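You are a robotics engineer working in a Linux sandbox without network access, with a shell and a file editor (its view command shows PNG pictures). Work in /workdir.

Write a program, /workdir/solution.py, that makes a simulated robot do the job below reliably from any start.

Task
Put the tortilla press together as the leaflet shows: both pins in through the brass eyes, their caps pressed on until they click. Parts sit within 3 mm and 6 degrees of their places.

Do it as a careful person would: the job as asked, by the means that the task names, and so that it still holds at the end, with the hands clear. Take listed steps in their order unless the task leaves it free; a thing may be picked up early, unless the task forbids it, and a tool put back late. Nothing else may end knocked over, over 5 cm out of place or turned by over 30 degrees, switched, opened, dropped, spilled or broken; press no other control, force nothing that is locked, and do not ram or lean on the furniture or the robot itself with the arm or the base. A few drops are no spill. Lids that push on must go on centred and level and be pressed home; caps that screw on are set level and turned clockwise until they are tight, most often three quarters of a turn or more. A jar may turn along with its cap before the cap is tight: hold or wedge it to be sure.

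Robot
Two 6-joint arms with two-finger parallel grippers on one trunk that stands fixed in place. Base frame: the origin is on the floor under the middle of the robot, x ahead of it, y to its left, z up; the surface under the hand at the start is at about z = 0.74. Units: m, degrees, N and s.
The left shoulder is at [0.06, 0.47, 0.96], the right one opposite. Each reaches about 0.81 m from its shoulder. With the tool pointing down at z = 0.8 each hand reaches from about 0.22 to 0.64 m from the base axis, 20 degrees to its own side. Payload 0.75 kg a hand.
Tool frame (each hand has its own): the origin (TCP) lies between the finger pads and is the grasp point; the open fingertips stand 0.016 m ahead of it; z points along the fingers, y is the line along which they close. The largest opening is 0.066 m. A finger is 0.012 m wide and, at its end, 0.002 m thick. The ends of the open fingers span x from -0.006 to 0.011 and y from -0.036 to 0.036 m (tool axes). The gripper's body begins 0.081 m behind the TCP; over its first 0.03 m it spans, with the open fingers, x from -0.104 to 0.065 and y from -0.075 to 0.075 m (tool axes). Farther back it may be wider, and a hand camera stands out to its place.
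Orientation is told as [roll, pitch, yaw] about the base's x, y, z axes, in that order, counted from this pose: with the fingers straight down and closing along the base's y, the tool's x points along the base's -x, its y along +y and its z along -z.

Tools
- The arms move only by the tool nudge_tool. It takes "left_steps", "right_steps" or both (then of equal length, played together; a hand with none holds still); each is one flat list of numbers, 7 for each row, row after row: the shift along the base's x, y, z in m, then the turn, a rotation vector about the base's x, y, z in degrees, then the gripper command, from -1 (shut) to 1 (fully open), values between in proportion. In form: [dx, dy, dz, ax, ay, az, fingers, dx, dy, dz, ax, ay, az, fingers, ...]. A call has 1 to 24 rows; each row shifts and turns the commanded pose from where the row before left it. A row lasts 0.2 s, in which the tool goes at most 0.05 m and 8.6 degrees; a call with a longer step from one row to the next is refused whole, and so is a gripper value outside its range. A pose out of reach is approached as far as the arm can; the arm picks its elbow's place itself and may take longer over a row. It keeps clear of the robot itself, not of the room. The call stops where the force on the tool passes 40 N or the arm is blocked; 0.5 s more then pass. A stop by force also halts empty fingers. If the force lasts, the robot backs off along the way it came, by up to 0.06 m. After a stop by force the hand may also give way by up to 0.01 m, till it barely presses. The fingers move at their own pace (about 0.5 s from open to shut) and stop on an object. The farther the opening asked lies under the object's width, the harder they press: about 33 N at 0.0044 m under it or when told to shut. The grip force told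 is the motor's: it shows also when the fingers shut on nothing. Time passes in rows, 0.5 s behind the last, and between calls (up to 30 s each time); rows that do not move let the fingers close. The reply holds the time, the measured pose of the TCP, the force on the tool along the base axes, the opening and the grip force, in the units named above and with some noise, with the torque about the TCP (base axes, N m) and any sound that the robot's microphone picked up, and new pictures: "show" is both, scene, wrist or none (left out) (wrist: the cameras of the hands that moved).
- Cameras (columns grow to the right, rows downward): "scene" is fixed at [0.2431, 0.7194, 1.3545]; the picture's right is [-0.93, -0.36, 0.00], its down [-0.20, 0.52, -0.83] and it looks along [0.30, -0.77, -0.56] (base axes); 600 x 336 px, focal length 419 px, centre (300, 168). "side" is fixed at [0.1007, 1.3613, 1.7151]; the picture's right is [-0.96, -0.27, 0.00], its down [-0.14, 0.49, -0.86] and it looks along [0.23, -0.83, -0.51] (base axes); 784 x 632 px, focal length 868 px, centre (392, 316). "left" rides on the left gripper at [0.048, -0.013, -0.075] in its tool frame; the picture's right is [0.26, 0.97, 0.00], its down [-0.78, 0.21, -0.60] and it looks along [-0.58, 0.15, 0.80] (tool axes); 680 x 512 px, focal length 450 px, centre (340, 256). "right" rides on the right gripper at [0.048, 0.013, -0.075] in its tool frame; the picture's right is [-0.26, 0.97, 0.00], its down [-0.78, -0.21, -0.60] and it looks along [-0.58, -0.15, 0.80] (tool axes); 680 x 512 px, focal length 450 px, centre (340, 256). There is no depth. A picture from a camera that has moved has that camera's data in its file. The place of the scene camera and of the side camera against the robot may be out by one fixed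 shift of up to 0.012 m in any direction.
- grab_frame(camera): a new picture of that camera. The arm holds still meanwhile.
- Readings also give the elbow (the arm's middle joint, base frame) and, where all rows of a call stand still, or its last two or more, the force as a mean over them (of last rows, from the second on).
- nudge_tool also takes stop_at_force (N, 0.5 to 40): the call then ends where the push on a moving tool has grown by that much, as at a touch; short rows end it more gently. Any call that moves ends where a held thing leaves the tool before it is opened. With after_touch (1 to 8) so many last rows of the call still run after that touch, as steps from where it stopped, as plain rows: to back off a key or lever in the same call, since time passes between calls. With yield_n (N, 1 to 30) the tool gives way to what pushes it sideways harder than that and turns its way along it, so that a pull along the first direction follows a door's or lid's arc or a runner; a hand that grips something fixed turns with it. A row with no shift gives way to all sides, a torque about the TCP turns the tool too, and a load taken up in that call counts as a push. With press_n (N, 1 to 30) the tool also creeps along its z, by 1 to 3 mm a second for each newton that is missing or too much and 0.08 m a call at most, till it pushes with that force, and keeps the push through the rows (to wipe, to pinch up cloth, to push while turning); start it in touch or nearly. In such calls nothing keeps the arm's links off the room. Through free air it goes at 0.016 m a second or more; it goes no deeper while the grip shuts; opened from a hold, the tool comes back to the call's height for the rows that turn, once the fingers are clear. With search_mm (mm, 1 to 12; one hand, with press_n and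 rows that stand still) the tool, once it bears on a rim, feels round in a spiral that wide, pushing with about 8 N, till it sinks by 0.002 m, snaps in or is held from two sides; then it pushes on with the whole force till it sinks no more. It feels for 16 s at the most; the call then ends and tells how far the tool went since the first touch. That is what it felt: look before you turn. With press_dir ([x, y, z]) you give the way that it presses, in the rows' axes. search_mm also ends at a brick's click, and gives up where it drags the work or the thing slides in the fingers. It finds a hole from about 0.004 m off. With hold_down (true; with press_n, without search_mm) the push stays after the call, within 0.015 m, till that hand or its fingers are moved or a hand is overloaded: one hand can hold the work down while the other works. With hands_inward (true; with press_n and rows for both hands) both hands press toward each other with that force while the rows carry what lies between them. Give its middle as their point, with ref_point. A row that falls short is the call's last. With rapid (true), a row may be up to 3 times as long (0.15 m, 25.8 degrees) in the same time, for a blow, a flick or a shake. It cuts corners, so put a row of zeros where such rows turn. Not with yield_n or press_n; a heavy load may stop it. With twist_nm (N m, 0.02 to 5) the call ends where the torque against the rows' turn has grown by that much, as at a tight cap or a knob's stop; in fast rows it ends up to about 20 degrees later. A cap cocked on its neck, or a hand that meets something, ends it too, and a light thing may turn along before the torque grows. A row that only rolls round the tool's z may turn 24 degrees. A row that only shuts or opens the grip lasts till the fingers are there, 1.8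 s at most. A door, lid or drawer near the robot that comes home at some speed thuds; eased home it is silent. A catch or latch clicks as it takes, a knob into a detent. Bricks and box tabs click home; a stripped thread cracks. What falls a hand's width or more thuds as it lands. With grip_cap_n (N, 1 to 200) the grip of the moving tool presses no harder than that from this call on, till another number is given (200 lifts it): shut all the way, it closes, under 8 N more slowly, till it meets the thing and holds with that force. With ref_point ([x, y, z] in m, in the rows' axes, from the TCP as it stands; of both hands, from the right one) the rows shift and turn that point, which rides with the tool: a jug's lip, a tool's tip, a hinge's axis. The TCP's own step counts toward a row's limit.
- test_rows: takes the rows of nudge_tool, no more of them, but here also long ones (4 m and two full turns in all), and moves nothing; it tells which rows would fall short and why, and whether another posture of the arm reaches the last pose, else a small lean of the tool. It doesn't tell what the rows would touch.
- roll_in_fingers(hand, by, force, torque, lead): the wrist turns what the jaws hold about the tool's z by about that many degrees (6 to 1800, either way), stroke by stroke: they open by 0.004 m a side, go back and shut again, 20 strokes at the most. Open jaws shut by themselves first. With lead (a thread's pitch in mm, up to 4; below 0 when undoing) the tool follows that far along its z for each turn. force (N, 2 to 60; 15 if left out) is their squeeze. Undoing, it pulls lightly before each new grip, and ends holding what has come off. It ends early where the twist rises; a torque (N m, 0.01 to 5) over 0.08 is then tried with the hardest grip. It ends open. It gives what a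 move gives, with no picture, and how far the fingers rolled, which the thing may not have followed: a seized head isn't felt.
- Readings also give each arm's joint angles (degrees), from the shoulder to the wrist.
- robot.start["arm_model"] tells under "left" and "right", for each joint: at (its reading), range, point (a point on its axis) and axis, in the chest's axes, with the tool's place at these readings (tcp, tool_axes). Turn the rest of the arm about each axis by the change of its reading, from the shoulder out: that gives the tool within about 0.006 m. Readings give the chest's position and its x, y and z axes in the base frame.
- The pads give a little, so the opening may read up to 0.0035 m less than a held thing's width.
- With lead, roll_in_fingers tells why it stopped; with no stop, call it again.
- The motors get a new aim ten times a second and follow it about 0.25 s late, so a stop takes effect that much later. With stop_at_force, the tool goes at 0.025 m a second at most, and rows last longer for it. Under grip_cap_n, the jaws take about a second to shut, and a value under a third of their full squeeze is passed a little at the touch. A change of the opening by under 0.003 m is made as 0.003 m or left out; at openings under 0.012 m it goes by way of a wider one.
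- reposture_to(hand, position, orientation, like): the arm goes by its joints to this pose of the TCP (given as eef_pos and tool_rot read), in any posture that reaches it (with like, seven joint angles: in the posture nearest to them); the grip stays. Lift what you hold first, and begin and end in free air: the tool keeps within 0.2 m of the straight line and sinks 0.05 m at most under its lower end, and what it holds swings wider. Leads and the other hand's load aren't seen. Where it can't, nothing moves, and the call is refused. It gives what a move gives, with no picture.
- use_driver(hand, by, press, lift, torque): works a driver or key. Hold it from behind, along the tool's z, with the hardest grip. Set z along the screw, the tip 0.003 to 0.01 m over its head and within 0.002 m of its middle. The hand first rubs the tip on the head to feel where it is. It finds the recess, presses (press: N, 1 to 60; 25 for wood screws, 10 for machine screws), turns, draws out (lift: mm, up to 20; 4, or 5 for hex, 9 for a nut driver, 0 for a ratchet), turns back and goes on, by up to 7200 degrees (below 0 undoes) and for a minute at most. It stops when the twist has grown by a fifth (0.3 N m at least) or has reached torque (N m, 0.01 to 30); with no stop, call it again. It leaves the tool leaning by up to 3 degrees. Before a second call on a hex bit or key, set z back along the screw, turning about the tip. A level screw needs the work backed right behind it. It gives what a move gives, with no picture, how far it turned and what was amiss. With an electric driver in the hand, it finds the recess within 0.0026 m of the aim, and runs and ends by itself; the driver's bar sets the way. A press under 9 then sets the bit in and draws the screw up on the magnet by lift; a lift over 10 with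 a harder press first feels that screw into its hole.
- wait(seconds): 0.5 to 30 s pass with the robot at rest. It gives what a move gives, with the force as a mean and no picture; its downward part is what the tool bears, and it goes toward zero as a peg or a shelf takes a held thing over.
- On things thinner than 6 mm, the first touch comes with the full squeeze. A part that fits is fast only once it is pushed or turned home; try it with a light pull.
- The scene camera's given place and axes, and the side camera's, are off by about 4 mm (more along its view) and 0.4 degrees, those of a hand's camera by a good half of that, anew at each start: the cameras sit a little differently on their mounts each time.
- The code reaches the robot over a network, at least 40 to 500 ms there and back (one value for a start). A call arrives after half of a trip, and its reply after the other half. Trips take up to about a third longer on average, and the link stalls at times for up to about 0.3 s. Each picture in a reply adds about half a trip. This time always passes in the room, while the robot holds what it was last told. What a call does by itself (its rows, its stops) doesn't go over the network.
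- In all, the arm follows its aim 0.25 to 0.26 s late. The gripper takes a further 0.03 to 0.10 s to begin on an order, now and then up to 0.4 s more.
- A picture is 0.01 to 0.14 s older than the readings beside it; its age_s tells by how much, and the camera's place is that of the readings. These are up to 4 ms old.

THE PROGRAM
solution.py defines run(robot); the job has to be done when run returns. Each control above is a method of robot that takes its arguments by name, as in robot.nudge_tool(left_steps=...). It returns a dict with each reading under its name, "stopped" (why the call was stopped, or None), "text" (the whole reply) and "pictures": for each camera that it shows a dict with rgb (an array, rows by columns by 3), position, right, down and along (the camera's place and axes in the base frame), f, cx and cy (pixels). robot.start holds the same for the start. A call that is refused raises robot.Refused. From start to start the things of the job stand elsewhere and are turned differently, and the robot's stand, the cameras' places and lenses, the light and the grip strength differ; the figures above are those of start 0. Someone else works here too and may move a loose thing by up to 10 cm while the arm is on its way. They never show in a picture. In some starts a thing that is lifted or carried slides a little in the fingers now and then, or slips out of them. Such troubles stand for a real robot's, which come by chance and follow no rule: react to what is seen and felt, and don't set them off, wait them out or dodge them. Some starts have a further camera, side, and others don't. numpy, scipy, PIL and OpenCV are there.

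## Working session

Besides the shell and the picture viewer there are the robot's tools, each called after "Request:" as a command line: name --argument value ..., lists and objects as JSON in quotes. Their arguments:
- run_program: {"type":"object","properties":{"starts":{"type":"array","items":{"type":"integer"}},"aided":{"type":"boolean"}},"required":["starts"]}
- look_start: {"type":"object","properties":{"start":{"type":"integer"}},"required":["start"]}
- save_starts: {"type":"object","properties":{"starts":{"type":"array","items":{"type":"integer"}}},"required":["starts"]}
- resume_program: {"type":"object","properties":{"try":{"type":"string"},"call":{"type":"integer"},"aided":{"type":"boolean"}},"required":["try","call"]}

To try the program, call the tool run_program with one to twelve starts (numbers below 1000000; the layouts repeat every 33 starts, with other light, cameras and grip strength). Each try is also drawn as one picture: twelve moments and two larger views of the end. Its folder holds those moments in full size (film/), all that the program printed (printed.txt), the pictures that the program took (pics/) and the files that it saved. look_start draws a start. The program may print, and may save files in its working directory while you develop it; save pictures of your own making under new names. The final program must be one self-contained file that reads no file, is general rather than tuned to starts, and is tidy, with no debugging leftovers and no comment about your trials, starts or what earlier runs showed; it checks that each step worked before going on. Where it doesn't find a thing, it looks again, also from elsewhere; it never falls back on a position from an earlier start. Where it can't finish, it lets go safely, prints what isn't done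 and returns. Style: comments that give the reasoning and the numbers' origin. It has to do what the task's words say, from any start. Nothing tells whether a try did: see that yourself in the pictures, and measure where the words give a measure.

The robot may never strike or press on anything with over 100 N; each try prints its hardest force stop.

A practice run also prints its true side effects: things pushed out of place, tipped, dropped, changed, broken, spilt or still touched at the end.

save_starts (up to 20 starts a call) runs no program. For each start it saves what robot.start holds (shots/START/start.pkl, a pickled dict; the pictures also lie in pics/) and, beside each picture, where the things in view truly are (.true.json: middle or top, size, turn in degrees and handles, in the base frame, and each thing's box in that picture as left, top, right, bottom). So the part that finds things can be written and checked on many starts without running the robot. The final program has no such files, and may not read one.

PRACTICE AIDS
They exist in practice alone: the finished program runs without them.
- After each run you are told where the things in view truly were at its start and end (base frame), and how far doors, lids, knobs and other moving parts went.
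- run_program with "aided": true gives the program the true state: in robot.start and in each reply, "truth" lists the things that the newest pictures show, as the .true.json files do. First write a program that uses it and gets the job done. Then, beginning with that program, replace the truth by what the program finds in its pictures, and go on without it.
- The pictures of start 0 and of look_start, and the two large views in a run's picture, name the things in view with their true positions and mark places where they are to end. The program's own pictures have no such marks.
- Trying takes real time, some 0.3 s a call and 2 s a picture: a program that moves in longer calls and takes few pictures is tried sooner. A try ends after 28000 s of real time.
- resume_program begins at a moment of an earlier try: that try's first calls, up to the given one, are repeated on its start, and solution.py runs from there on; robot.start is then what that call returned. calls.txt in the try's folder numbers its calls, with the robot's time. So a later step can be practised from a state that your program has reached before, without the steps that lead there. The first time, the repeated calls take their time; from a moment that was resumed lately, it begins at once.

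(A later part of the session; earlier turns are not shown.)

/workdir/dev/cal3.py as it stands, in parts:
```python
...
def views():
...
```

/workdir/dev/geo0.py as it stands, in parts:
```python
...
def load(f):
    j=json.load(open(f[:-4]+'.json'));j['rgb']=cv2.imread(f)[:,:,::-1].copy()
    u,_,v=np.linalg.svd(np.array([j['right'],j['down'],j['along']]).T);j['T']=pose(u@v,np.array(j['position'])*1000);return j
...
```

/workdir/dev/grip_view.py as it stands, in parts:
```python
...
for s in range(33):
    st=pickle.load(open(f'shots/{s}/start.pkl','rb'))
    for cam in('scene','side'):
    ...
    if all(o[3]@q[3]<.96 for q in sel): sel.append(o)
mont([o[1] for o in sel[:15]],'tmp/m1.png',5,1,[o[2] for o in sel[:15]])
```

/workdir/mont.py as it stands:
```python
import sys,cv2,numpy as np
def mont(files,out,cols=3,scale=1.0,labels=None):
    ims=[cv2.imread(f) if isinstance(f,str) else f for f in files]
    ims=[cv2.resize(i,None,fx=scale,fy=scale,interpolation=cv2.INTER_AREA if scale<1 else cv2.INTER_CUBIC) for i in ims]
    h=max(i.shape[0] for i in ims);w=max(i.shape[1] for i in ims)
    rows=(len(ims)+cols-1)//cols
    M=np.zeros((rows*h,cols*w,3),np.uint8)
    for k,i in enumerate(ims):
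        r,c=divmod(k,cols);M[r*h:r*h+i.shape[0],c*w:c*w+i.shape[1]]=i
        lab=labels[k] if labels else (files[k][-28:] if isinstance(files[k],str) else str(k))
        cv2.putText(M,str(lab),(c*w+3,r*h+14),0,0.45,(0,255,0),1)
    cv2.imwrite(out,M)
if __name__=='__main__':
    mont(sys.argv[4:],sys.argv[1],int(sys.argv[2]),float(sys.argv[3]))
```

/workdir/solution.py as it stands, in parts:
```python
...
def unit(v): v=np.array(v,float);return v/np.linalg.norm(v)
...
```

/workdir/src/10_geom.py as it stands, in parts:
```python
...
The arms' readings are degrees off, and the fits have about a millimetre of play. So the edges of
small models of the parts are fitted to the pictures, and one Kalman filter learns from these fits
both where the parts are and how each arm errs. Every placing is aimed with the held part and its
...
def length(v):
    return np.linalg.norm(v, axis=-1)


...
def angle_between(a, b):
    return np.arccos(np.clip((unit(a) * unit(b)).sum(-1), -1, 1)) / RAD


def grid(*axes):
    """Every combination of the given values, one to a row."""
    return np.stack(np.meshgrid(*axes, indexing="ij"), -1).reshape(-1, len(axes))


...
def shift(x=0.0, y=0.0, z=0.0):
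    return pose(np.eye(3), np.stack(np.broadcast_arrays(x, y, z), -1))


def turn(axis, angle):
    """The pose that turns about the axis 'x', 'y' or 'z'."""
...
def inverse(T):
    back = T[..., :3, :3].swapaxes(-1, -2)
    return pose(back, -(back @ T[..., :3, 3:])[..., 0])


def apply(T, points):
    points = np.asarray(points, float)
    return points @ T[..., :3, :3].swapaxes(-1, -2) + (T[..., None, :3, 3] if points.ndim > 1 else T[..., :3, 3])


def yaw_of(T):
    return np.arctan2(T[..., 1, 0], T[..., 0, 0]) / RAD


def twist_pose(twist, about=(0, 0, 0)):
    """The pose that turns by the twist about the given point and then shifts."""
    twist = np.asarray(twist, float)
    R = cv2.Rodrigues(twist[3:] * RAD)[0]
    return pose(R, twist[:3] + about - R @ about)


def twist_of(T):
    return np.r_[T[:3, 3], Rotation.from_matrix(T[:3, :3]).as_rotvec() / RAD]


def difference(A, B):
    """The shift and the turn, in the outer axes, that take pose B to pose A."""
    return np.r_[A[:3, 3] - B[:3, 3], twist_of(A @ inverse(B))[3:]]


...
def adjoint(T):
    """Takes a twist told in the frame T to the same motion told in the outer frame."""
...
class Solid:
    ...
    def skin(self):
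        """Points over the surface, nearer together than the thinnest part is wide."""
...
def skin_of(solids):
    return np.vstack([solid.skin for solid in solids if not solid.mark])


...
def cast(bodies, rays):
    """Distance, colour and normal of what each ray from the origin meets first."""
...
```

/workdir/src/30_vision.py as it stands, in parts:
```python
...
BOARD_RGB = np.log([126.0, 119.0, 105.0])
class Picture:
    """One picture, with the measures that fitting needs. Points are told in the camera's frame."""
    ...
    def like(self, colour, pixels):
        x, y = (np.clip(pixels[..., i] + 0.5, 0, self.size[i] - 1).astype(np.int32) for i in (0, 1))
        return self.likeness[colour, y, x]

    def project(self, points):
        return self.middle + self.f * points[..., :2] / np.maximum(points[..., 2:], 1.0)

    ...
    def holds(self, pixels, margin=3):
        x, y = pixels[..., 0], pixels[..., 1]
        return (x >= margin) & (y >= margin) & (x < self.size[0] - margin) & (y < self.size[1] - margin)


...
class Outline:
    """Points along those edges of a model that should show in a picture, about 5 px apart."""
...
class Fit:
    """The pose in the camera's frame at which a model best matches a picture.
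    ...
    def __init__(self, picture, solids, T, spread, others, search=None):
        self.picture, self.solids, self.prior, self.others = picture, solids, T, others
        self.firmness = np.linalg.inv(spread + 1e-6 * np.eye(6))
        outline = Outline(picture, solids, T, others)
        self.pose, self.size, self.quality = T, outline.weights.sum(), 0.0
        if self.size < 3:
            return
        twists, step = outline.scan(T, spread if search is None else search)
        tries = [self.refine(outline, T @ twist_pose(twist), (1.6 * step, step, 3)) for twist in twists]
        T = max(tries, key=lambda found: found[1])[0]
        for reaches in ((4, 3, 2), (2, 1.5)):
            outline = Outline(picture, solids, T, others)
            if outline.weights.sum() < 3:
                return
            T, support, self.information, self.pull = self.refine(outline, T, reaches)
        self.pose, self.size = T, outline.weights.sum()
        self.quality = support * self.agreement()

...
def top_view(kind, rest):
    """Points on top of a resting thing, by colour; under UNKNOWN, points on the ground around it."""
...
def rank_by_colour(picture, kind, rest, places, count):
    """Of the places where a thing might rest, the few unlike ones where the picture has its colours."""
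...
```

```bash
cd /workdir && cat > src/40_world.py <<'E'
# ------------------------------------------------------------------------------ what is where

def links(side, q):
    """The frames of upper arm, forearm and tool at joint angles q; `side` is 1 for the right arm, else -1."""
    q = np.moveaxis(np.asarray(q, float), -1, 0)
    upper = shift(60, -470 * side, 960) @ turn("z", side * q[0]) @ turn("y", q[1])
    fore = upper @ shift(59.55, 0, 300) @ turn("y", q[2]) @ turn("z", side * q[3])
    return upper, fore, fore @ shift(z=300) @ turn("y", q[4]) @ turn("z", side * q[5]) @ shift(z=199.7)


def joints_for(side, T):
    """The joint angles that give tool pose T, with the elbow up. Out of reach, the elbow is straight."""
    wrist = T[..., :3, 3] - 199.7 * T[..., :3, 2] - (60, -470 * side, 960)
    reach, upper, crook = length(wrist), np.hypot(59.55, 300), np.arctan2(59.55, 300)
    swing = np.arctan2(wrist[..., 1], wrist[..., 0])
    bend = np.arccos(np.clip((reach ** 2 - upper ** 2 - 300 ** 2) / (600 * upper), -1, 1))
    lean = np.arccos(wrist[..., 2] / reach) - np.arctan2(300 * np.sin(bend), upper + 300 * np.cos(bend))
    R = inverse(turn("z", swing / RAD) @ turn("y", (lean + bend) / RAD)) @ T
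    return np.stack([side * swing, lean - crook, bend + crook, side * np.arctan2(R[..., 1, 2], R[..., 0, 2]),
                     np.arccos(np.clip(R[..., 2, 2], -1, 1)), side * np.arctan2(R[..., 2, 1], -R[..., 2, 0])], -1) / RAD


def spread_of(distance, angle):
    return np.repeat([distance, angle], 3).astype(float)


UPPER_ARM = [box(ROBOT, (-25, 25), (-25, 25), (0, 270)), box(ROBOT, (-25, 90), (-45, 45), (250, 330))]
FOREARM = [box(ROBOT, (-22, 22), (-25, 25), (0, 200)), box(ROBOT, (-28, 28), (-55, 55), (190, 320))]


class Linkage:
    """Where an arm's tool is, going by its joints. Each joint's zero and the arm's foot are a little off."""

    def __init__(self, world, side):
        self.world, self.side = world, side
        self.joints, self.errors = np.zeros(6), np.zeros(9)
        self.rows = world.enlist(self, (1.2, 1.0, 1.2, 3.2, 3.0, 3.2, 6, 6, 6))

    def links(self, q):
        return [shift(*self.errors[6:]) @ T for T in links(self.side, q + self.errors[:6])]

    def joints_for(self, T):
        return joints_for(self.side, shift(*-self.errors[6:]) @ T) - self.errors[:6]

    def set(self, joints):
        self.joints = joints
        self.upper, self.fore, self.pose = self.links(joints)

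    def jacobian(self):
        """The tool's twist, in its own frame, for a degree of each joint."""
        moved = inverse(self.pose) @ self.links(self.joints + 1e-3 * np.eye(6))[2]
        return np.c_[moved[:, :3, 3], moved[:, (2, 0, 1), (1, 2, 0)] / RAD].T / 1e-3

    def slopes(self):
        J = np.zeros((6, len(self.world.covariance)))
        J[:, self.rows] = np.c_[self.jacobian(), np.r_[self.pose[:3, :3].T, np.zeros((3, 3))]]
        return J

    def correct(self, step):
        self.errors = self.errors + step
        self.set(self.joints)


class Frame:
    """A pose that is being estimated: `local` in its parent's frame, or in the room's if it has no parent."""

    def __init__(self, world, parent, local, spread):
        self.world, self.parent, self.local = world, parent, local
        self.rows = world.enlist(self, spread)

    @property
    def pose(self):
        return self.parent.pose @ self.local if self.parent else self.local

    def slopes(self):
        """How the pose's twist depends on the filter's errors."""
        J = np.eye(len(self.world.covariance))[self.rows]
        return J + adjoint(inverse(self.local)) @ self.parent.slopes() if self.parent else J

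    def seen_from(self, other):
        """The pose in another frame, with its slopes."""
        if other is None:
            return self.pose, self.slopes()
        T = inverse(other.pose) @ self.pose
        return T, self.slopes() - adjoint(inverse(T)) @ other.slopes()

    def doubt(self, other, point=(0, 0, 0)):
        """The covariance of one of this frame's points against another frame, in the room's axes."""
        H = self.pose[:3, :3] @ adjoint(shift(*-np.array(point)))[:3] @ self.seen_from(other)[1]
        return H @ self.world.covariance @ H.T

    def correct(self, step):
        self.local = self.local @ twist_pose(step)

    def loosen(self, spread, frame=np.eye(4)):
        """Allows for an unseen motion, whose spread is told in a frame within this one."""
        A = adjoint(frame) * spread
        self.world.covariance[self.rows, self.rows] += A @ A.T

    def attach(self, parent):
        self.local, H = self.seen_from(parent)
        self.parent = parent
        self.world.recast(self.rows, H)

    def restart(self, parent, local, spread, frame=np.eye(4)):
        self.parent, self.local = parent, local
        self.world.recast(self.rows, 0)
        self.loosen(spread, frame)


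class Camera(Frame):
    def __init__(self, world, name, parent, local, spread):
        super().__init__(world, parent, local, spread)
        self.name, self.grey = name, BOARD_RGB

    def balance(self, picture):
        """Takes the board's colour as this camera sees it: the commonest near-grey before the robot."""
        pixels = picture.project(apply(inverse(self.pose), grid(range(260, 680, 5), range(-450, 450, 5), [BOARD])))
        pixels = pixels[picture.holds(pixels)]
        if len(pixels):
            logs = read(picture.logs, pixels[None])[0]
            for slack in (1.0, 0.6, 0.35):
                r, g, b = (logs - self.grey).T
                near = (abs(r) < 0.25 + 0.15 * slack) & (abs(r - g) < 0.12 * slack) & (abs(g - b) < 0.09 * slack)
                if near.sum() > 200:
                    self.grey = np.median(logs[near], 0)


class Thing(Frame):
    def __init__(self, world, kind):
        super().__init__(world, None, shift(), np.zeros(6))
        self.kind, self.solids = kind, MODELS[kind]
        self.skin = skin_of(self.solids)
        self.middle = (self.skin.min(0) + self.skin.max(0)) / 2
        self.known = False
        self.fits = []

    @property
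    def body(self):
        return self.solids, self.pose

    @property
    def seen(self):
        """Whether the latest pictures showed it where it is thought to be."""
        return any(fit.quality > GOOD_FIT for fit in self.fits)


GOOD_FIT = 0.42                         # right fits mostly score 0.55 to 0.9, wrong ones under 0.35
JOLT = spread_of(7, 7)                  # what a knock or a slip in the fingers may do to a thing
LYING = np.array([60, 60, 0.5, 0.5, 0.5, 30])
LYING_ANYHOW = np.array([60, 60, 5, 5, 5, 30])


class World:
    """A Kalman filter over the errors of all the frames."""

    def __init__(self):
        self.covariance, self.members, self.arms = np.zeros((0, 0)), [], []
        # The large things come first, as their fits narrow the search for the small ones.
        self.things = [Thing(self, kind) for kind in
                       ("base", "plate", "board", "lever", "leaflet", "block", "pin", "pin", "cap", "cap")]
        self.base, self.plate, self.board, self.lever, self.leaflet, self.block = self.things[:6]
        self.pins, self.caps = self.things[6:8], self.things[8:]

    def enlist(self, member, spread):
        rows = slice(len(self.covariance), len(self.covariance) + len(spread))
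        self.covariance = np.pad(self.covariance, (0, len(spread)))
        self.covariance[rows, rows] = np.diag(np.square(spread))
        self.members.append(member)
        return rows

    def recast(self, rows, H):
        F = np.eye(len(self.covariance))
        F[rows] = H
        self.covariance = F @ self.covariance @ F.T

    def bodies(self, without=()):
        return [thing.body for thing in self.things if thing.known and thing not in without]

    def measure(self, frame, origin, information, pull):
        """Takes in a measured twist of `frame` against `origin`, as its information and that times the twist."""
        T, H = frame.seen_from(origin)
        shared = self.covariance @ H.T
        spread = H @ shared
        damping = np.linalg.inv(np.eye(6) + information @ spread)
        wanted = T @ twist_pose(spread @ damping @ pull)
        gain = shared @ np.linalg.inv(spread + 1e-9 * np.eye(6))
        # The errors are too large for one linear step to land on the wanted pose.
        for _ in range(3):
            step = gain @ twist_of(inverse(frame.pose) @ (origin.pose if origin else np.eye(4)) @ wanted)
            for member in self.members:
                member.correct(step[member.rows])
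        H = frame.seen_from(origin)[1]
        shared = self.covariance @ H.T
        loss = shared @ np.linalg.solve(np.eye(6) + information @ H @ shared, information) @ shared.T
        self.covariance = self.covariance - (loss + loss.T) / 2

    def absorb(self, frame, fit):
        """Takes in a fit, allowing for what the model and the readings may be off by."""
        eye = inverse(fit.pose)[:3, 3]
        sight = fit.centre - eye
        # An outline a little too wide or narrow looks like a change of distance.
        depth = sight * (0.15 + 0.2 * length(sight) / fit.picture.f) / fit.extent
        noise = np.diag(spread_of(0.1 + 0.0006 * length(sight), 0.1 + 8 / fit.extent) ** 2)
        noise[:3, :3] += np.outer(depth, depth)
        A = adjoint(shift(*fit.centre))
        damping = np.linalg.inv(np.eye(6) + fit.information @ A @ noise @ A.T)
        self.measure(frame, fit.picture.camera, damping @ fit.information, damping @ fit.pull)

    def fit(self, picture, thing, search=None):
        camera = picture.camera
        others = self.bodies(without=[thing])
        for arm in self.arms:
            others += [(arm.fingers[:2], arm.tool.pose)] if arm.camera is camera else arm.bodies()
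        back = inverse(camera.pose)
        T, H = thing.seen_from(camera)
        spread = H @ self.covariance @ H.T + np.diag(spread_of(0.2, 0.1) ** 2)
        return Fit(picture, thing.solids, T, spread, [(solids, back @ at) for solids, at in others], search)

    def track(self, picture, thing):
        """Fits a thing where it is expected or, if that matches much better, a little way off."""
        fit = self.fit(picture, thing)
        if fit.size < 6:
            return
        if fit.quality < 0.65 and fit.size > 15:
            before = self.covariance.copy()
            thing.loosen(JOLT, shift(*fit.centre))
            jolted = self.fit(picture, thing)
            if jolted.quality > max(fit.quality + 0.12, GOOD_FIT + 0.1) and jolted.size > 0.6 * fit.size:
                fit = jolted
            else:
                self.covariance = before
        if fit.quality > GOOD_FIT:
            self.absorb(thing, fit)
        thing.fits.append(fit)

    def observe(self, pictures, things=None):
        for thing in self.things:
            thing.fits = []
            if thing.known and thing in (things or self.things):
                thing.loosen(spread_of(0.06, 0.02))
                for picture in pictures:
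                    self.track(picture, thing)

    def places(self, picture, kind, rest, level, near):
        """Level frames on a grid, where the picture might show such a thing resting."""
        if kind == "board":
            x, y, yaw = grid(range(330, 630, 12), range(-220, 221, 12), range(-105, -74, 3)).T
        elif kind == "leaflet":
            x, y, yaw = (grid(range(230, 430, 12), range(-360, 361, 15), range(-120, -59, 5))
                         + (*self.board.pose[:2, 3], 0)).T
        else:
            # Some pixel of the thing's most telling colour must show this point of it.
            colour = WALNUT if kind in ("base", "plate") else MODELS[kind][0].colour
            points = top_view(kind, rest)[colour]
            anchor = points[np.minimum(length(points - points[:, None]), 15).sum(1).argmin()]
            step, turns = (8, 60) if colour == WALNUT else (4, 48 if kind == "pin" else 16)
            spots = apply(self.board.pose, grid(range(-480, 481, step), range(-230, 311, step), [0]))
            spots[:, 2] = level + anchor[2]
            pixels = picture.project(apply(inverse(picture.camera.pose), spots))
            spots = spots[picture.holds(pixels) & (picture.like(colour, pixels) > 0.5)]
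            if near is not None:
                spots = spots[length(spots[:, :2] - near[:2]) < 150]
            return (shift(*spots.T)[:, None] @ turn("z", np.arange(turns) * 360 / turns) @ shift(*-anchor)).reshape(-1, 4, 4)
        return shift(x, y, level) @ turn("z", yaw)

    def proposals(self, picture, thing, levels, near):
        """Poses at which the picture's colours suit the thing, the best first."""
        found = []
        for rest, level in itertools.product(range(len(RESTS[thing.kind])), levels):
            places = self.places(picture, thing.kind, rest, level, near)
            if level in (TABLE, BOARD) and thing not in (self.board, self.leaflet):
                middles = apply(inverse(self.board.pose) @ places @ RESTS[thing.kind][rest], thing.middle)
                outside = (abs(middles[:, :2]) - (340, 165)).max(1)
                places = places[outside < 8 if level == BOARD else outside > -3]
            found += [(score * (0.9 if rest else 1), T) for score, T in rank_by_colour(picture, thing.kind, rest, places, 8)]
        others = self.bodies(without=[thing, self.board])
        return [T for _, T in sorted(found, key=lambda item: -item[0]) if gap(apply(T, [thing.middle]), others) > 2]

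    def snapshot(self):
        return self.covariance.copy(), [dict(vars(member)) for member in self.members]

    def restore(self, snapshot):
        self.covariance = snapshot[0].copy()
        for member, state in zip(self.members, snapshot[1]):
            vars(member).update(state)

    def find(self, thing, pictures, levels=(BOARD, TABLE), lying=LYING, near=None):
        """Looks for a thing afresh. Of the poses that any picture suggests, takes the one they all bear out best."""
        thing.known, thing.fits = False, []
        start = best = self.snapshot()
        record, tried = 0.0, []
        for picture in pictures:
            self.restore(start)
            for T in self.proposals(picture, thing, levels, near)[:7]:
                self.restore(start)
                level = inverse(T) @ shift(*apply(T, thing.middle))
                thing.restart(None, T, lying, level)
                A = adjoint(level) * (5, 5, 0.5, 0.5, 0.5, 4)
                fit = self.fit(picture, thing, search=A @ A.T)
                marks = apply(picture.camera.pose @ fit.pose, thing.skin[::7])
                if fit.quality < GOOD_FIT or any(length(marks - old).max() < 2.5 for old in tried):
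                    continue
                tried.append(marks)
                self.absorb(thing, fit)
                thing.known, thing.fits = True, [fit]
                for other in pictures:
                    if other is not picture:
                        thing.fits.append(self.fit(other, thing))
                        if thing.fits[-1].quality > GOOD_FIT:
                            self.absorb(thing, thing.fits[-1])
                score = sum(np.sqrt(fit.size) * (fit.quality - 0.35) for fit in thing.fits if fit.size >= 3)
                if score > record:
                    record, best = score, self.snapshot()
        self.restore(best)
        return thing.known


E
python3 - <<'E'
import re
s=open('/workdir/src/30_vision.py').read()
s=s.replace("""        self.pose, self.size, self.quality = T, outline.weights.sum(), 0.0
        if self.size < 3:
            return
""","""        self.pose, self.size, self.quality = T, outline.weights.sum(), 0.0
        if self.size < 3:
            return
        self.centre = np.average(outline.points, 0, outline.weights)
        self.extent = 2 + np.average(length(outline.points - self.centre), 0, outline.weights)
""")
open('/workdir/src/30_vision.py','w').write(s)
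E
cat > src/50_arm.py <<'E'
# -------------------------------------------------------------------------------------- arms

class Arm:
    """One arm: where it is, and how far its soft joints lag behind their command."""

    def __init__(self, world, name, reply):
        self.world, self.name = world, name
        self.side = side = 1 if name == "right" else -1
        self.linkage = Linkage(world, side)
        self.tool = Frame(world, self.linkage, shift(), FLEX)
        self.reading = self.tool_reading(reply)
        mount = inverse(self.reading) @ camera_pose(reply["pictures"][name])
        self.camera = Camera(world, name, self.tool, mount, spread_of(2.5, 0.3))
        self.linkage.set(np.delete(reply[name + "_joint angles"], 2))
        self.read(reply)
        world.arms.append(self)

    def tool_reading(self, reply):
        R = Rotation.from_euler("xyz", reply[self.name + "_tool_rot"], degrees=True).as_matrix()
        return pose(R * (-1, 1, -1), np.multiply(reply[self.name + "_eef_pos"], 1000))

    def read(self, reply):
        self.reading = self.tool_reading(reply)
        self.width = 1000 * reply[self.name + "_gripper_width"]
        self.force = np.array(reply.get(self.name + "_mean force", reply[self.name + "_ft_force"]))
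        # The tool's place is told more finely than the joints' angles are.
        joints = joints_for(self.side, self.reading)
        # What the links give under load changes with the posture.
        kept = np.exp(-length(joints - self.linkage.joints) / 60)
        self.tool.local = twist_pose(kept * twist_of(self.tool.local))
        self.world.recast(self.tool.rows, kept * np.eye(len(self.world.covariance))[self.tool.rows])
        self.tool.loosen(FLEX * np.sqrt(1 - kept ** 2))
        self.linkage.set(joints)

    @property
    def fingers(self):
        return fingers(round(2 * max(self.width, 0)) / 2)

    def bodies(self):
        return [(self.fingers + PALM, self.tool.pose), (FOREARM, self.linkage.fore), (UPPER_ARM, self.linkage.upper)]

    def see_fingers(self, picture):
        """The fingers' outline tells how the camera sits on the hand."""
        T, H = self.tool.seen_from(self.camera)
        fit = Fit(picture, self.fingers[:2], T, H @ self.world.covariance @ H.T, [])
        if fit.quality > GOOD_FIT:
            self.world.absorb(self.tool, fit)
        return fit


FLEX = spread_of(0.9, 0.2)


def camera_pose(data):
    u, _, v = np.linalg.svd(np.c_[data["right"], data["down"], data["along"]])
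    return pose(u @ v, np.multiply(data["position"], 1000))


E
cat > dev/lib.py <<'E'
import sys,pickle,json,glob,time,os
sys.path[:0]=['/workdir','/workdir/dev']
from mont import mont
for _f in sorted(glob.glob('/workdir/src/[1-8]*.py')): exec(compile(open(_f).read(),_f,'exec'))
np.set_printoptions(suppress=True,linewidth=200,precision=2)
def truth_of(s):
    th={}
    for f in glob.glob(f'/workdir/shots/{s%33}/pics/*.true.json'):
        for t in json.load(open(f))['things']: th[t['name'],tuple(t['centre'])]=t
    return list(th.values())
def truepose(t):
    n=t['name'];c=np.array(t['centre'])*1e3;z0=t['foot_top_z'][0]*1e3;Y=turn('z',t['yaw'])
    if n=='press base': return 'base',shift(c[0],c[1],z0)@Y
    if n=='top plate': return 'plate',shift(c[0],c[1],z0)@Y@shift(y=88)
    if n=='walnut lever': return 'lever',shift(*c)@Y@shift(y=-118.5)
    if n=='brass wear block': return 'block',shift(*c)@Y@turn('y',t['tilt'])@shift(z=-2)
    if n=='red-headed pivot pin': return 'pin',shift(*c)@turn('z',t['yaw']-172-90)@shift(37)
    if n=='red pin cap': return 'cap',shift(*c)@turn('z',t['yaw']-175-90)
    if n=='grey prep board': return 'board',shift(c[0],c[1],740)@Y
    if n=='press leaflet': return 'leaflet',shift(c[0],c[1],740)@Y
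    return None,None
def err_of(th,truth):
    c=[T for k,T in map(truepose,truth) if k==th.kind]
    if not c: return None
    T=min(c,key=lambda T:length(apply(T,th.middle)-apply(th.pose,th.middle)))
    ax={'pin':0,'cap':0,'block':2}.get(th.kind,1)
    return apply(th.pose,th.middle)-apply(T,th.middle),angle_between(T[:3,ax],th.pose[:3,ax])
def draw(world,pic,z=1,g=.7):
    im=cv2.resize((255*(np.clip(pic.rgb[:,:,::-1],0,255)/255.)**g).astype(np.uint8),None,fx=z,fy=z,interpolation=cv2.INTER_CUBIC)
    back=inverse(pic.camera.pose);B=[(s,back@T) for s,T in world.bodies()+[(a.fingers[:2],a.tool.pose) for a in world.arms]]
    for i,(S,T) in enumerate(B):
        o=Outline(pic,S,T,B[:i]+B[i+1:])
        for p in pic.project(apply(T,o.points)): cv2.circle(im,tuple((((p+.5)*z-.5)*8).round().astype(int)),6,(0,255,0) if i%2 else (255,255,0),-1,cv2.LINE_AA,3)
    return im
E
cat > dev/t_find.py <<'E'
exec(open('/workdir/dev/lib.py').read())
cams=sys.argv[1].split(',');ims=[]
for s in map(int,sys.argv[2:]):
    st=pickle.load(open(f'shots/{s}/start.pkl','rb'));w=World();t0=time.time()
    A={h:Arm(w,h,st) for h in('left','right')}
    C={h:A[h].camera for h in A}
    for c in('scene','side'): C[c]=Camera(w,c,None,camera_pose(st['pictures'][c]),spread_of(8,.4))
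    P=[Picture(C[c],st['pictures'][c]) for c in cams];o=[]
    for p in P: p.camera.balance(p)
    for p in P:
        if p.camera.name in A: o.append('f%.2f'%A[p.camera.name].see_fingers(p).quality)
    tr=truth_of(s)
    for th in [w.board]+[t for t in w.things if t is not w.board]:
        t1=time.time()
        ok=w.find(th,P,levels=(TABLE,) if th.kind in('board','leaflet') else (BOARD,TABLE));e=err_of(th,tr)
        o.append(f"{th.kind[:4]} "+('MISS' if not ok else ('%.0f/%.0f'%(length(e[0]),e[1]) if e else str((th.pose[:2,3]-w.board.pose[:2,3]).round())+'%.0f'%yaw_of(th.pose))+' q'+','.join('%.0f'%(f.quality*100) for f in th.fits if f.size>3)))
        if not w.board.known: break
    print(s,'%.0fs'%(time.time()-t0),' | '.join(o),flush=True);ims+=[draw(w,p) for p in P]
mont(ims[:12],'tmp/m1.png',3,1)
E
OMP_NUM_THREADS=1 python3 dev/t_find.py scene 0 1 2 3 4 5 6 7 8 9 10 11
```

```text
0 0s boar MISS
1 0s boar MISS
2 4s boar 14/0 q45 | base 13/0 q76 | plat 12/0 q63 | leve 14/179 q79 | leaf [360.  37.]-101 q49 | bloc 16/180 q60 | pin MISS | pin MISS | cap 13/175 q52 | cap MISS
3 0s boar MISS
4 0s boar MISS
5 0s boar MISS
6 5s boar 19/1 q42 | base 14/0 q61 | plat 14/1 q82 | leve 11/180 q77 | leaf [338. -10.]-95 q60 | bloc 9/24 q42 | pin MISS | pin MISS | cap 10/89 q46 | cap 272/137 q56
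7 0s boar MISS
8 3s boar 7/0 q44 | base 7/0 q59 | plat 4/0 q70 | leve 6/180 q65 | leaf [330.  -5.]-102 q73 | bloc 5/38 q68 | pin 4/1 q63 | pin 4/1 q61 | cap 3/169 q56 | cap MISS
9 0s boar MISS
10 0s boar MISS
11 0s boar MISS
```

View /workdir/tmp/m1.png

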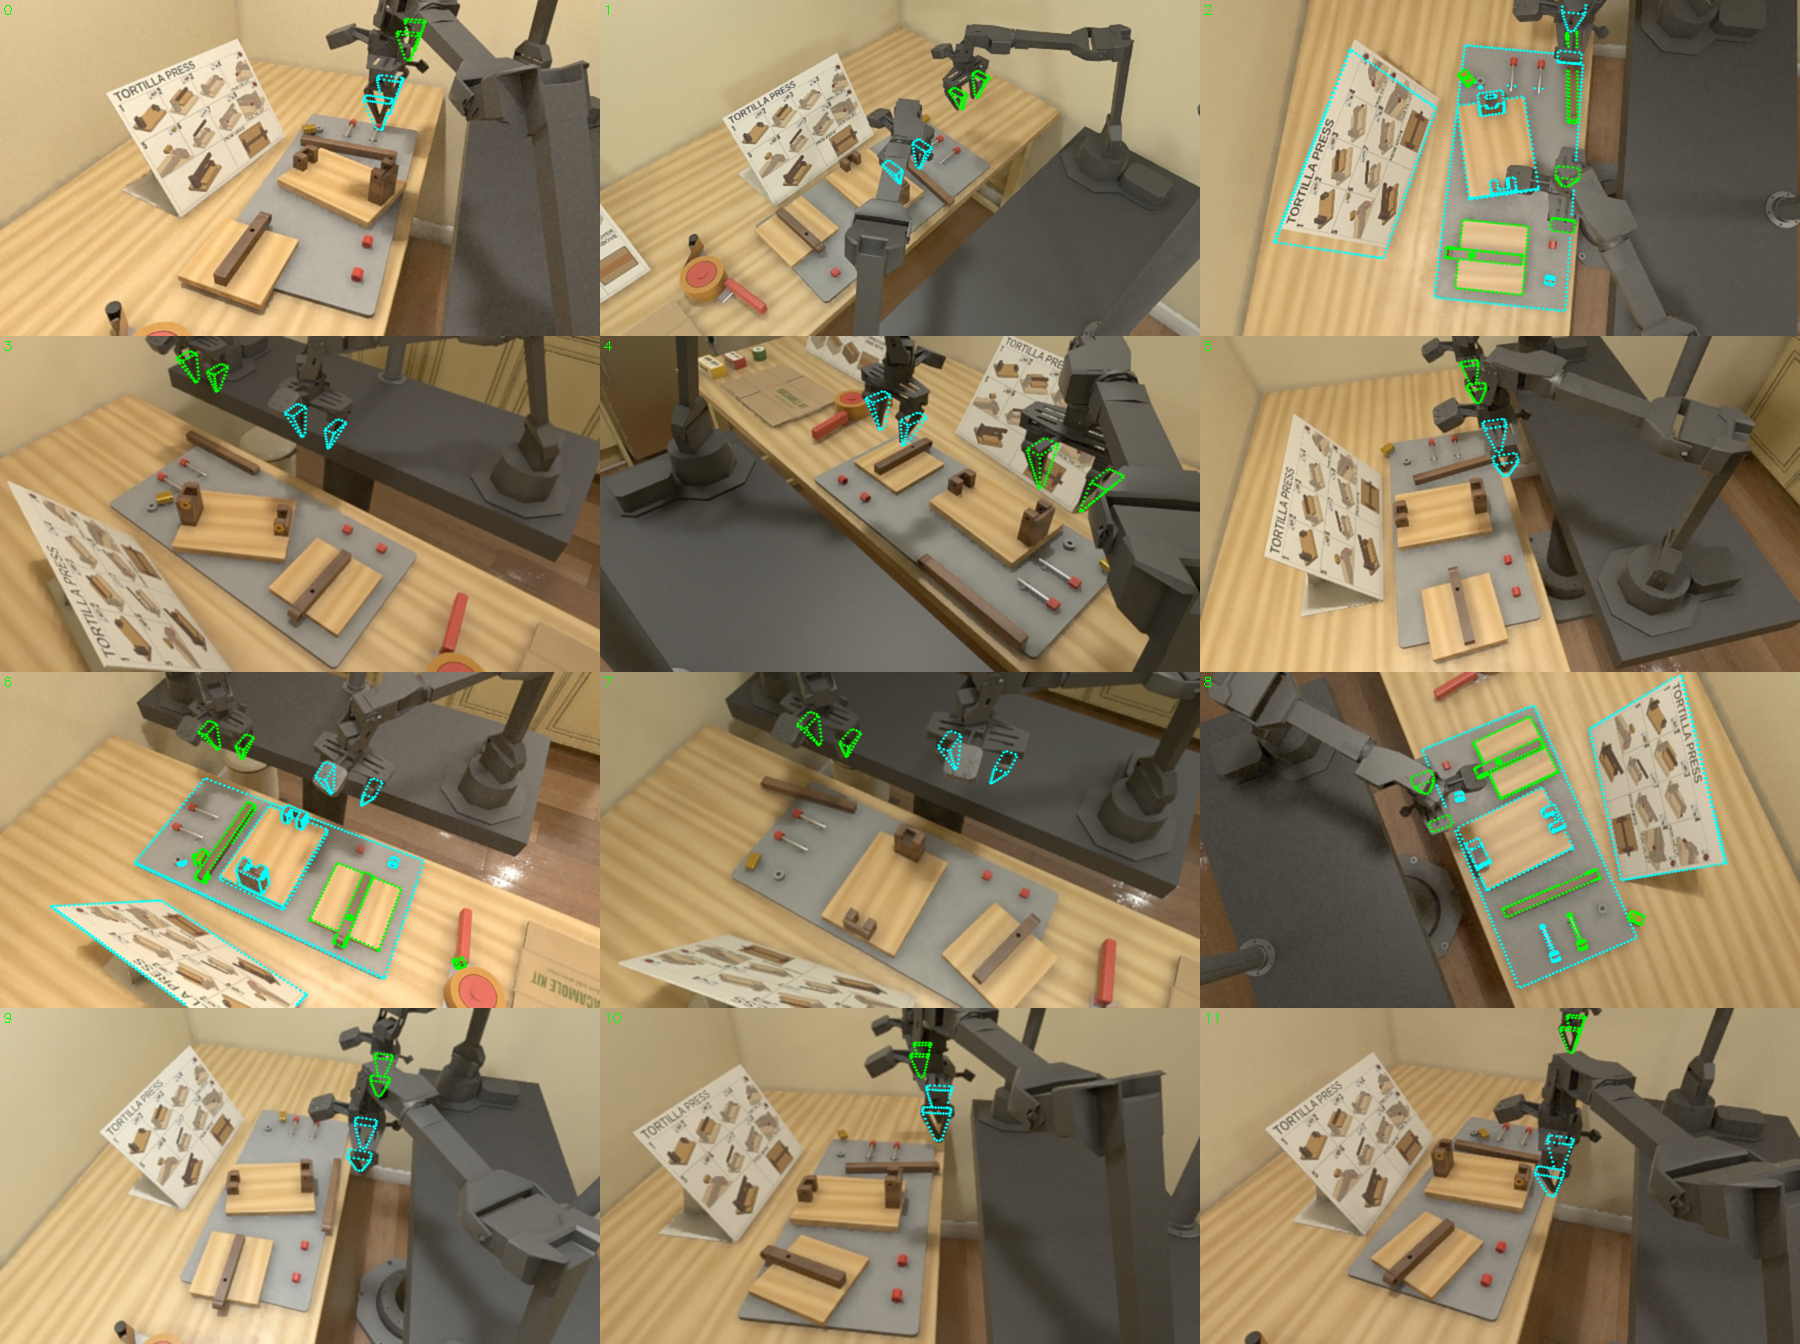

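```bash
cd /workdir && cat > /tmp/t.py <<'E'
exec(open('/workdir/dev/lib.py').read())
E=[];M=[]
for s in range(33):
    st=pickle.load(open(f'shots/{s}/start.pkl','rb'));w=World()
    for h in('left','right'):
        a=Arm(w,h,st);E.append(a.linkage.joints-np.delete(st[h+'_joint angles'],2))
    M.append(a.camera.local)
    if s<33 and s%4==0: print(st['left_eef_pos'],st['right_eef_pos'],st['left_joint angles'],st['right_joint angles'],st['pictures']['left']['f'],st['chest position'])
print(np.mean(E,0),np.std(E,0),np.abs(E).max(0));print(np.std([difference(m,M[0]) for m in M],0))
print({k:v for k,v in st['pictures']['left'].items() if k!='rgb'})
truth,log=pickle.load(open('runs/007_start19/log.pkl','rb'))
M=[inverse(a.tool_reading(o))@camera_pose(o['pictures'][h]) for h,q,o in log if h=='right'];print(np.std([difference(m,M[0]) for m in M],0));np.set_printoptions(precision=4);print(np.mean(M,0))
print(len(skin_of(fingers(20)+PALM)),[len(t.skin) for t in w.things])
E
OMP_NUM_THREADS=1 python3 /tmp/t.py
```

```text
[0.3502, 0.0448, 1.0213] [0.3502, -0.2271, 1.0545] [55.7, 35.9, 0.0, 43.9, 0.0, 101.5, 55.4] [39.9, 4.5, 0.0, 85.5, 0.0, 91.2, 39.6] 449.9 [-0.0, -0.0002, 0.96]
[0.3305, 0.1249, 1.0053] [0.357, -0.2173, 1.0592] [51.9, 16.9, 0.0, 77.9, 0.1, 86.6, 51.6] [40.4, 6.8, 0.0, 81.7, 0.0, 92.8, 40.1] 449.9 [-0.0001, 0.0, 0.9602]
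[0.3247, 0.1409, 1.0001] [0.241, -0.6633, 1.0066] [51.2, 13.7, 0.0, 83.5, 0.0, 83.9, 50.9] [-46.8, -16.0, 0.0, 117.2, -0.1, 79.9, -46.8] 449.9 [0.0001, -0.0, 0.9601]
[0.2664, 0.1156, 1.0787] [0.2615, -0.1244, 1.0919] [59.8, 11.2, 0.0, 72.0, 0.0, 98.1, 59.5] [59.7, 9.4, 0.0, 71.8, 0.0, 100.0, 59.5] 449.9 [-0.0002, -0.0002, 0.9598]
[0.2705, 0.1049, 1.0814] [0.318, -0.1538, 1.0382] [60.0, 13.6, 0.0, 68.1, 0.1, 99.5, 59.8] [50.8, 10.4, 0.0, 80.9, 0.0, 90.1, 50.5] 449.9 [0.0, -0.0001, 0.9602]
[0.3294, 0.1296, 1.0066] [0.3744, -0.1834, 0.9768] [51.7, 15.9, 0.0, 79.1, -0.1, 86.1, 51.4] [42.4, 15.0, 0.0, 86.1, 0.0, 80.1, 42.0] 449.9 [0.0, -0.0, 0.9601]
[0.3437, 0.0804, 1.0115] [0.3845, -0.1604, 0.9763] [53.9, 26.5, 0.0, 61.8, 0.0, 93.1, 53.8] [43.7, 19.5, 0.0, 79.5, 0.0, 82.2, 43.3] 449.9 [-0.0001, -0.0001, 0.96]
[0.2731, 0.0977, 1.0763] [0.3662, -0.2006, 1.0182] [60.2, 15.3, 0.0, 66.6, 0.0, 99.4, 60.1] [41.3, 10.4, 0.0, 84.6, 0.0, 86.1, 41.0] 449.9 [-0.0001, -0.0002, 0.9599]
[0.3459, 0.0696, 0.9763] [0.388, -0.3031, 1.0374] [54.4, 28.9, 0.0, 64.6, 0.1, 87.9, 54.1] [27.0, 2.6, 0.0, 91.3, 0.0, 87.4, 26.8] 449.9 [0.0001, 0.0, 0.9601]
[ 0.   -0.02  0.03 -0.03 -0.05  0.05] [0.03 0.05 0.07 0.04 0.05 0.04] [0.08 0.16 0.25 0.12 0.17 0.14]
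[0.27 0.24 0.2  0.06 0.06 0.07]
{'position': array([0.3 , 0.06, 1.05]), 'right': array([-0.25,  0.97,  0.02]), 'down': array([0.78, 0.19, 0.59]), 'along': array([ 0.57,  0.16, -0.81]), 'f': 449.9, 'cx': 340.0, 'cy': 256.0, 'age_s': 0.034}
[0.27 0.23 0.17 0.04 0.03 0.03]
[[ -0.255   -0.7759  -0.577   47.7706]
 [  0.9669  -0.2046  -0.1522  12.5637]
 [  0.0001  -0.5968   0.8024 -75.475 ]
 [  0.       0.       0.       1.    ]]
602 [824, 462, 1976, 162, 1176, 50, 104, 104, 40, 40]
```

```bash
cd /workdir && cat > src/50_arm.py <<'E'
# -------------------------------------------------------------------------------------- arms

OPEN = 66.0
FLEX = spread_of(0.9, 0.2)              # what the joints' zeros leave unexplained of the tool's pose
FRICTION = np.array([0.35, 0.8, 0.6, 0.35, 0.45, 0.7])      # degrees that a moving joint trails its command


def camera_pose(data):
    u, _, v = np.linalg.svd(np.c_[data["right"], data["down"], data["along"]])
    return pose(u @ v, np.multiply(data["position"], 1000))


class Arm:
    """One arm: where it is, what it holds, and how far its soft joints rest from their command."""

    def __init__(self, world, name, reply):
        self.world, self.name = world, name
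        self.side = 1 if name == "right" else -1
        self.linkage = Linkage(world, self.side)
        self.tool = Frame(world, self.linkage, shift(), FLEX)
        mount = inverse(self.tool_reading(reply)) @ camera_pose(reply["pictures"][name])
        self.camera = Camera(world, name, self.tool, mount, spread_of(2.5, 0.3))
        self.read(reply)
        self.command, self.opening, self.held = self.joints, OPEN, None
        # A joint that has just moved rests at its command + sag - friction * its direction.
        self.lag = np.c_[np.zeros(6), FRICTION]
        self.lag_covariance = np.tile(np.diag([1.0, 0.2]) ** 2, (6, 1, 1))
        world.arms.append(self)

    def tool_reading(self, reply):
        R = Rotation.from_euler("xyz", reply[self.name + "_tool_rot"], degrees=True).as_matrix()
        return pose(R * (-1, 1, -1), np.multiply(reply[self.name + "_eef_pos"], 1000))

    def read(self, reply):
        self.width = 1000 * reply[self.name + "_gripper_width"]
        self.force = np.array(reply.get(self.name + "_mean force", reply[self.name + "_ft_force"]))
        # The tool's place is told more finely than the joints' angles are.
        joints = joints_for(self.side, self.tool_reading(reply))
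        # What the links give under load changes with the posture.
        kept = np.exp(-length(joints - self.joints) / 60)
        self.tool.local = twist_pose(kept * twist_of(self.tool.local))
        self.world.recast(self.tool.rows, kept * np.eye(len(self.world.covariance))[self.tool.rows])
        self.tool.loosen(FLEX * np.sqrt(1 - kept ** 2))
        self.linkage.set(joints)

    @property
    def joints(self):
        return self.linkage.joints

    @property
    def fingers(self):
        return fingers(round(2 * max(self.width, 0)) / 2)

    @property
    def other(self):
        return next(arm for arm in self.world.arms if arm is not self)

    def joints_for(self, T):
        return self.linkage.joints_for(T @ inverse(self.tool.local))

    def tool_at(self, q):
        return self.linkage.links(q)[2] @ self.tool.local

    def bodies(self, q=None, width=None):
        upper, fore, tool = self.linkage.links(self.joints if q is None else q)
        hand = (self.fingers if width is None else fingers(width)) + PALM
        return [(hand, tool @ self.tool.local), (FOREARM, fore), (UPPER_ARM, upper)]

    def commands_for(self, path):
        """Commands that lead the joints along a path; a joint that need not move keeps its command."""
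        commands, command, at = [], self.command, self.joints
        self.heading = np.zeros(6)
        for q in path:
            moving = abs(q - at) > 0.03
            self.heading = np.where(moving, np.sign(q - at), self.heading)
            command = np.where(moving, q - self.lag[:, 0] + self.lag[:, 1] * self.heading, command)
            at = np.where(moving, q, at)
            commands.append(command)
        return commands

    def learn_lag(self, before):
        """One small Kalman filter for each joint's sag and friction, fed after a move through free air."""
        travel = min(length(self.joints - before), 60)
        for j, P in enumerate(self.lag_covariance):
            P += np.diag([0.04 + 0.015 * travel, 0.02 + 0.002 * travel]) ** 2
            if self.heading[j]:
                h = np.array([1, -self.heading[j]])
                gain = P @ h / (h @ P @ h + 0.08 ** 2)
                self.lag[j] += gain * (self.joints[j] - self.command[j] - h @ self.lag[j])
                P -= np.outer(gain, h @ P)


E
cat > src/60_plan.py <<'E'
# ---------------------------------------------------------------------------------- planning

# Well inside the joints' ranges, and away from the straight elbow and wrist, where the robot's own
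# inverse kinematics would not follow the joint commands.
LOWEST = np.array([-60, -60, 29, -150, 14, -168])
HIGHEST = np.array([100, 66, 160, 150, 120, 168])
GROUND = ([box(WOOD, (-500, 1500), (-1500, 1500), (TABLE - 200, TABLE))], shift())
STAND = ([box(GREY, (-500, 170), (-800, 800), (0, 845))], shift())
# Beyond the board's ends stand things of other jobs, which have no models: the hands stay above them.
CLUTTER = [box(GREY, (side * 500, side * 1100), (-250, 500), (0, 150)) for side in (-1, 1)]


def strain(q):
    """What speaks against a posture: 0 for an easy one, infinite for one beyond the limits."""
    edge = np.minimum(q - LOWEST, HIGHEST - q)
    return np.where((edge > 0).all(-1), (np.maximum(1 - edge / 22, 0) ** 2).sum(-1), np.inf)


def obstacles(arm, without=(), other_arm=True):
    world = arm.world
    bodies = world.bodies([arm.held, *without]) + [GROUND, STAND]
    if world.board.known:
        bodies.append((CLUTTER, world.board.pose))
    else:
        bodies.append((GROUND[0], shift(z=150)))
    if not world.leaflet.known:
        behind = world.board.pose[0, 3] + 290 if world.board.known else 680
        bodies += [(MODELS["leaflet"], shift(behind, y, TABLE) @ turn("z", -90)) for y in (-400, 0, 400)]
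    return bodies + (arm.other.bodies() if other_arm else [])


def clearance(arm, q, bodies, width=None, load=True, limit=40.0):
    """How near the hand, its wrist and its load come to the bodies, for each posture."""
    points = skin_of((arm.fingers if width is None else fingers(width)) + PALM)
    if load and arm.held:
        points = np.vstack([points, apply(arm.held.local, arm.held.skin)])
    _, fore, tool = arm.linkage.links(q)
    return gap(np.concatenate([apply(tool @ arm.tool.local, points), apply(fore, FOREARM[1].skin[::3])], -2), bodies, limit)


def travel(a, b):
    """Roughly how far the hand goes between two postures."""
    return length((b - a) * (9, 9, 7, 4, 4.5, 3))


def route(arm, goal, margin=25.0):
    """Postures to pass on the way to the goal, or None. The way leads over things by leaning the arm back."""
    bodies, start = obstacles(arm), arm.joints
    ends = clearance(arm, np.array([start, goal]), bodies)

    def is_free(a, b):
        q = np.linspace(a, b, int(travel(a, b) / 18) + 2)
        # The margin may shrink only toward an end that is itself close to something.
        need = np.minimum(margin, np.minimum(ends[0] + travel(start, q) / 6, ends[1] + travel(goal, q) / 6) - 1)
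        return (clearance(arm, q, bodies) >= need).all()

    rng = np.random.default_rng(0)
    lifts = [np.array([0, -lift, 0.4 * lift, 0, 0, 0]) for lift in (0, 6, 13, 22, 34)]
    ways = [[start + a, goal + b] for a in lifts for b in lifts]
    ways += [[(start + goal) / 2 + lifts[3] + rng.normal(0, (15, 15, 20, 25, 25, 30))] for _ in range(40)]
    ways = [[start, *way, goal] for way in ways if (np.array(way) > np.minimum(LOWEST, start) - 1).all()
            and (np.array(way) < np.maximum(HIGHEST, start) + 1).all()]
    for way in sorted(ways, key=lambda way: sum(travel(a, b) for a, b in zip(way, way[1:]))):
        if all(is_free(a, b) for a, b in zip(way, way[1:])):
            return way[1:]
    return None


def viewpoints(arm, points, distances, facing=Z, within=60, subject=None):
    """Postures, the best first, from which the hand's camera sees the points from about the side `facing`."""
    rng, count = np.random.default_rng(1), 6000
    target = points.mean(0)
    swing = np.arctan2(target[1] + 470 * arm.side, target[0] - 60) / RAD
    tool = (turn("z", swing) @ turn("y", rng.uniform(95, 200, count)) @ turn("x", rng.uniform(-50, 50, count))
            @ turn("z", rng.uniform(-160, 160, count)))
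    # The fingers fill the picture's lower corners, so the target goes above its middle.
    sight = unit(np.c_[rng.uniform(-0.25, 0.25, count), rng.uniform(-0.3, -0.1, count), np.ones(count)])
    camera = tool @ arm.camera.local
    away = -np.einsum("nij,nj->ni", camera[:, :3, :3], sight)
    distance = rng.uniform(*distances, count)
    tool[:, :3, 3] = target + away * distance[:, None] - camera[:, :3, 3]
    q, askew = arm.joints_for(tool), angle_between(away, facing) / within
    cost = np.where(askew < 1, askew ** 2 + strain(q) + travel(arm.joints, q) / 2000 + distance / distances[1], np.inf)
    best = np.argsort(cost)[:min(400, np.isfinite(cost).sum())]
    best = best[clearance(arm, q[best], obstacles(arm)) > 30][:50] if len(best) else best
    scene = arm.world.bodies([subject, arm.held]) + arm.other.bodies()
    for i in best:
        back = inverse(tool[i] @ arm.camera.local)
        seen = apply(back, points)
        own = [(arm.fingers[:2], tool[i])] + ([(arm.held.solids, tool[i] @ arm.held.local)] if arm.held else [])
        shown = cast([(solids, back @ T) for solids, T in scene + own], unit(seen))[0] > length(seen) - 3
        shown &= (abs(seen[:, :2]) < (0.72, 0.53) * seen[:, 2:]).all(1)
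        cost[i] += 5 * (1 - shown.mean())
    return q[best[np.argsort(cost[best])]]


E
cat > src/70_rig.py <<'E'
# ---------------------------------------------------------------------------- moving, looking

class Trouble(Exception):
    """A step did not go as planned."""


PARKED = np.array([5.0, -28, 112, 0, 85, 0])


class Rig:
    """The robot: moves the arms along joint paths and feeds the pictures to the filter."""

    def __init__(self, robot):
        self.robot, self.world = robot, World()
        self.arms = [Arm(self.world, name, robot.start) for name in ("left", "right")]
        self.fixed = [Camera(self.world, name, None, camera_pose(data), spread_of(8, 0.4))
                      for name, data in robot.start["pictures"].items() if name in ("scene", "side")]
        self.heard = ""

    def send(self, commands, rest=2, **options):
        """Plays each arm's joint commands, one to a row. Returns whether they ran to their end."""
        count = max(map(len, commands.values())) + rest
        for first in range(0, count, 24):
            steps = {}
            for arm, path in commands.items():
                part = [arm.command, *path[first:first + 24]]
                part += part[-1:] * (min(24, count - first) + 1 - len(part))
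                tools = links(arm.side, part)[2]
                rows = [[*difference(b, a) * spread_of(0.001, 1), arm.opening / 33 - 1] for a, b in zip(tools, tools[1:])]
                steps[arm.name + "_steps"], arm.command = np.ravel(rows).tolist(), part[-1]
            reply = self.robot.nudge_tool(**steps, **options)
            self.take(reply)
            if reply["stopped"] or "out of reach" in reply["text"]:
                for arm in commands:
                    arm.command = arm.joints
                    arm.lag_covariance[:, 0, 0] += 1
                return False
        return True

    def take(self, reply):
        for arm in self.arms:
            arm.read(reply)

    def follow(self, ways, pace=40.0, free=True):
        """Leads arms through their postures, at most `pace` mm to a row."""
        commands, before = {}, {arm: arm.joints for arm in ways}
        for arm, way in ways.items():
            corners = [arm.joints, *way]
            path = np.vstack([np.linspace(a, b, 30) for a, b in zip(corners, corners[1:])])
            tools = links(arm.side, path)[2]
            moves = np.array([difference(b, a) for a, b in zip(tools, tools[1:])])
            rows = np.r_[0, np.cumsum(np.maximum(length(moves[:, :3]) / pace, length(moves[:, 3:]) / 7))]
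            # The first and last rows are short ones, so that nothing is jerked.
            shares = np.cumsum([0.4, *np.ones(int(rows[-1] + 0.2)), 0.4])
            wanted = np.array([np.interp(shares / shares[-1] * rows[-1], rows, angles) for angles in path.T]).T
            wanted[-1] = way[-1]
            commands[arm], last = [], arm.command
            for command in arm.commands_for(wanted):
                step = difference(*links(arm.side, [command, last])[2])
                pieces = int(max(length(step[:3]) / 48, length(step[3:]) / 8.3)) + 1
                commands[arm] += list(np.linspace(last, command, pieces + 1)[1:])
                last = command
        done = self.send(commands)
        if done and free:
            for arm in ways:
                arm.learn_lag(before[arm])
        return done

    def go(self, arm, postures):
        """Takes the arm through free air to the first of the postures that it can get to."""
        for goal in postures[:6]:
            way = route(arm, goal)
            if way is not None:
                if not self.follow({arm: way}, 28 if arm.held else 40):
                    raise Trouble(f"the {arm.name} arm was stopped on its way")
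                return
        raise Trouble(f"the {arm.name} arm has no free way")

    def picture(self, camera):
        return Picture(camera, self.robot.grab_frame(camera=camera.name)["pictures"][camera.name])


E
cat > dev/build.py <<'E'
import sys,glob
src=''.join(open(f).read() for f in sorted(glob.glob('/workdir/src/[1-8]*.py')))
for f in sys.argv[1:]: src+='\n'+open(f).read()
open('/workdir/solution.py','w').write(src.rstrip()+'\n')
compile(src,'solution.py','exec')
E
cat > dev/x_survey.py <<'E'
import pickle,time
def run(robot):
    np.set_printoptions(suppress=True,linewidth=200,precision=2)
    r=Rig(robot);L,R=r.arms;views=[]
    r.follow({a:[a.joints+(0,-10,4,0,0,0),PARKED] for a in r.arms})
    for ys,xs,d in(((40,440),(300,660),(450,620)),((-40,300),(350,700),(380,480))):
        for a in r.arms:
            pts=grid(np.linspace(*xs,5),-a.side*np.linspace(*ys,5),[BOARD+10]);t=time.time()
            V=viewpoints(a,pts,d,within=50);print(a.name,V[0],time.time()-t);r.go(a,V)
        o=robot.nudge_tool(left_steps=[0]*6+[1],right_steps=[0]*6+[1],show='both');views.append(o)
    log=[];rng=np.random.default_rng(0)
    for tgt in((540,130,950),(380,160,930)):
        r.follow({a:[a.joints_for(shift(tgt[0],-a.side*tgt[1],tgt[2])@turn('z',a.side*70)@turn('y',145))] for a in r.arms})
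        c0={a:a.command for a in r.arms}
        for i in range(90):
            mode=i%3;cm={};pre={a:(a.command,a.joints) for a in r.arms}
            for a in r.arms:
                d=rng.normal(0,1,6)*FRICTION*1.1-.1*(a.command-c0[a]);c=a.command+d
                cm[a]=[[c],list(np.linspace(a.command,c,6)[1:]),[c+np.sign(d)*FRICTION*.7,c]][mode]
            r.send(cm)
            for a in r.arms: log.append((a.name,tgt,mode,*pre[a],a.command,a.joints,a.force))
    pickle.dump((robot.start,views,log),open('log.pkl','wb'))
    a=R;print('cmd',a.command,'q',a.joints)
    T=links(1,a.command+(0,-5,0,0,0,0))[2];a.command=a.command+(0,-5,0,0,0,0)
    o=robot.reposture_to(hand='right',position=(T[:3,3]/1000).tolist(),orientation=Rotation.from_matrix(T[:3,:3]*(-1,1,-1)).as_euler('xyz',degrees=True).tolist());r.take(o);print(o['text'][-200:],a.joints-a.command)
    for k in(3,-3,-3,3): r.send({a:list(np.linspace(a.command,a.command+k,4)[1:])});print(a.joints-a.command)
    print(a.lag.T)
E
python3 dev/build.py dev/x_survey.py
```

```text
(no output)
```

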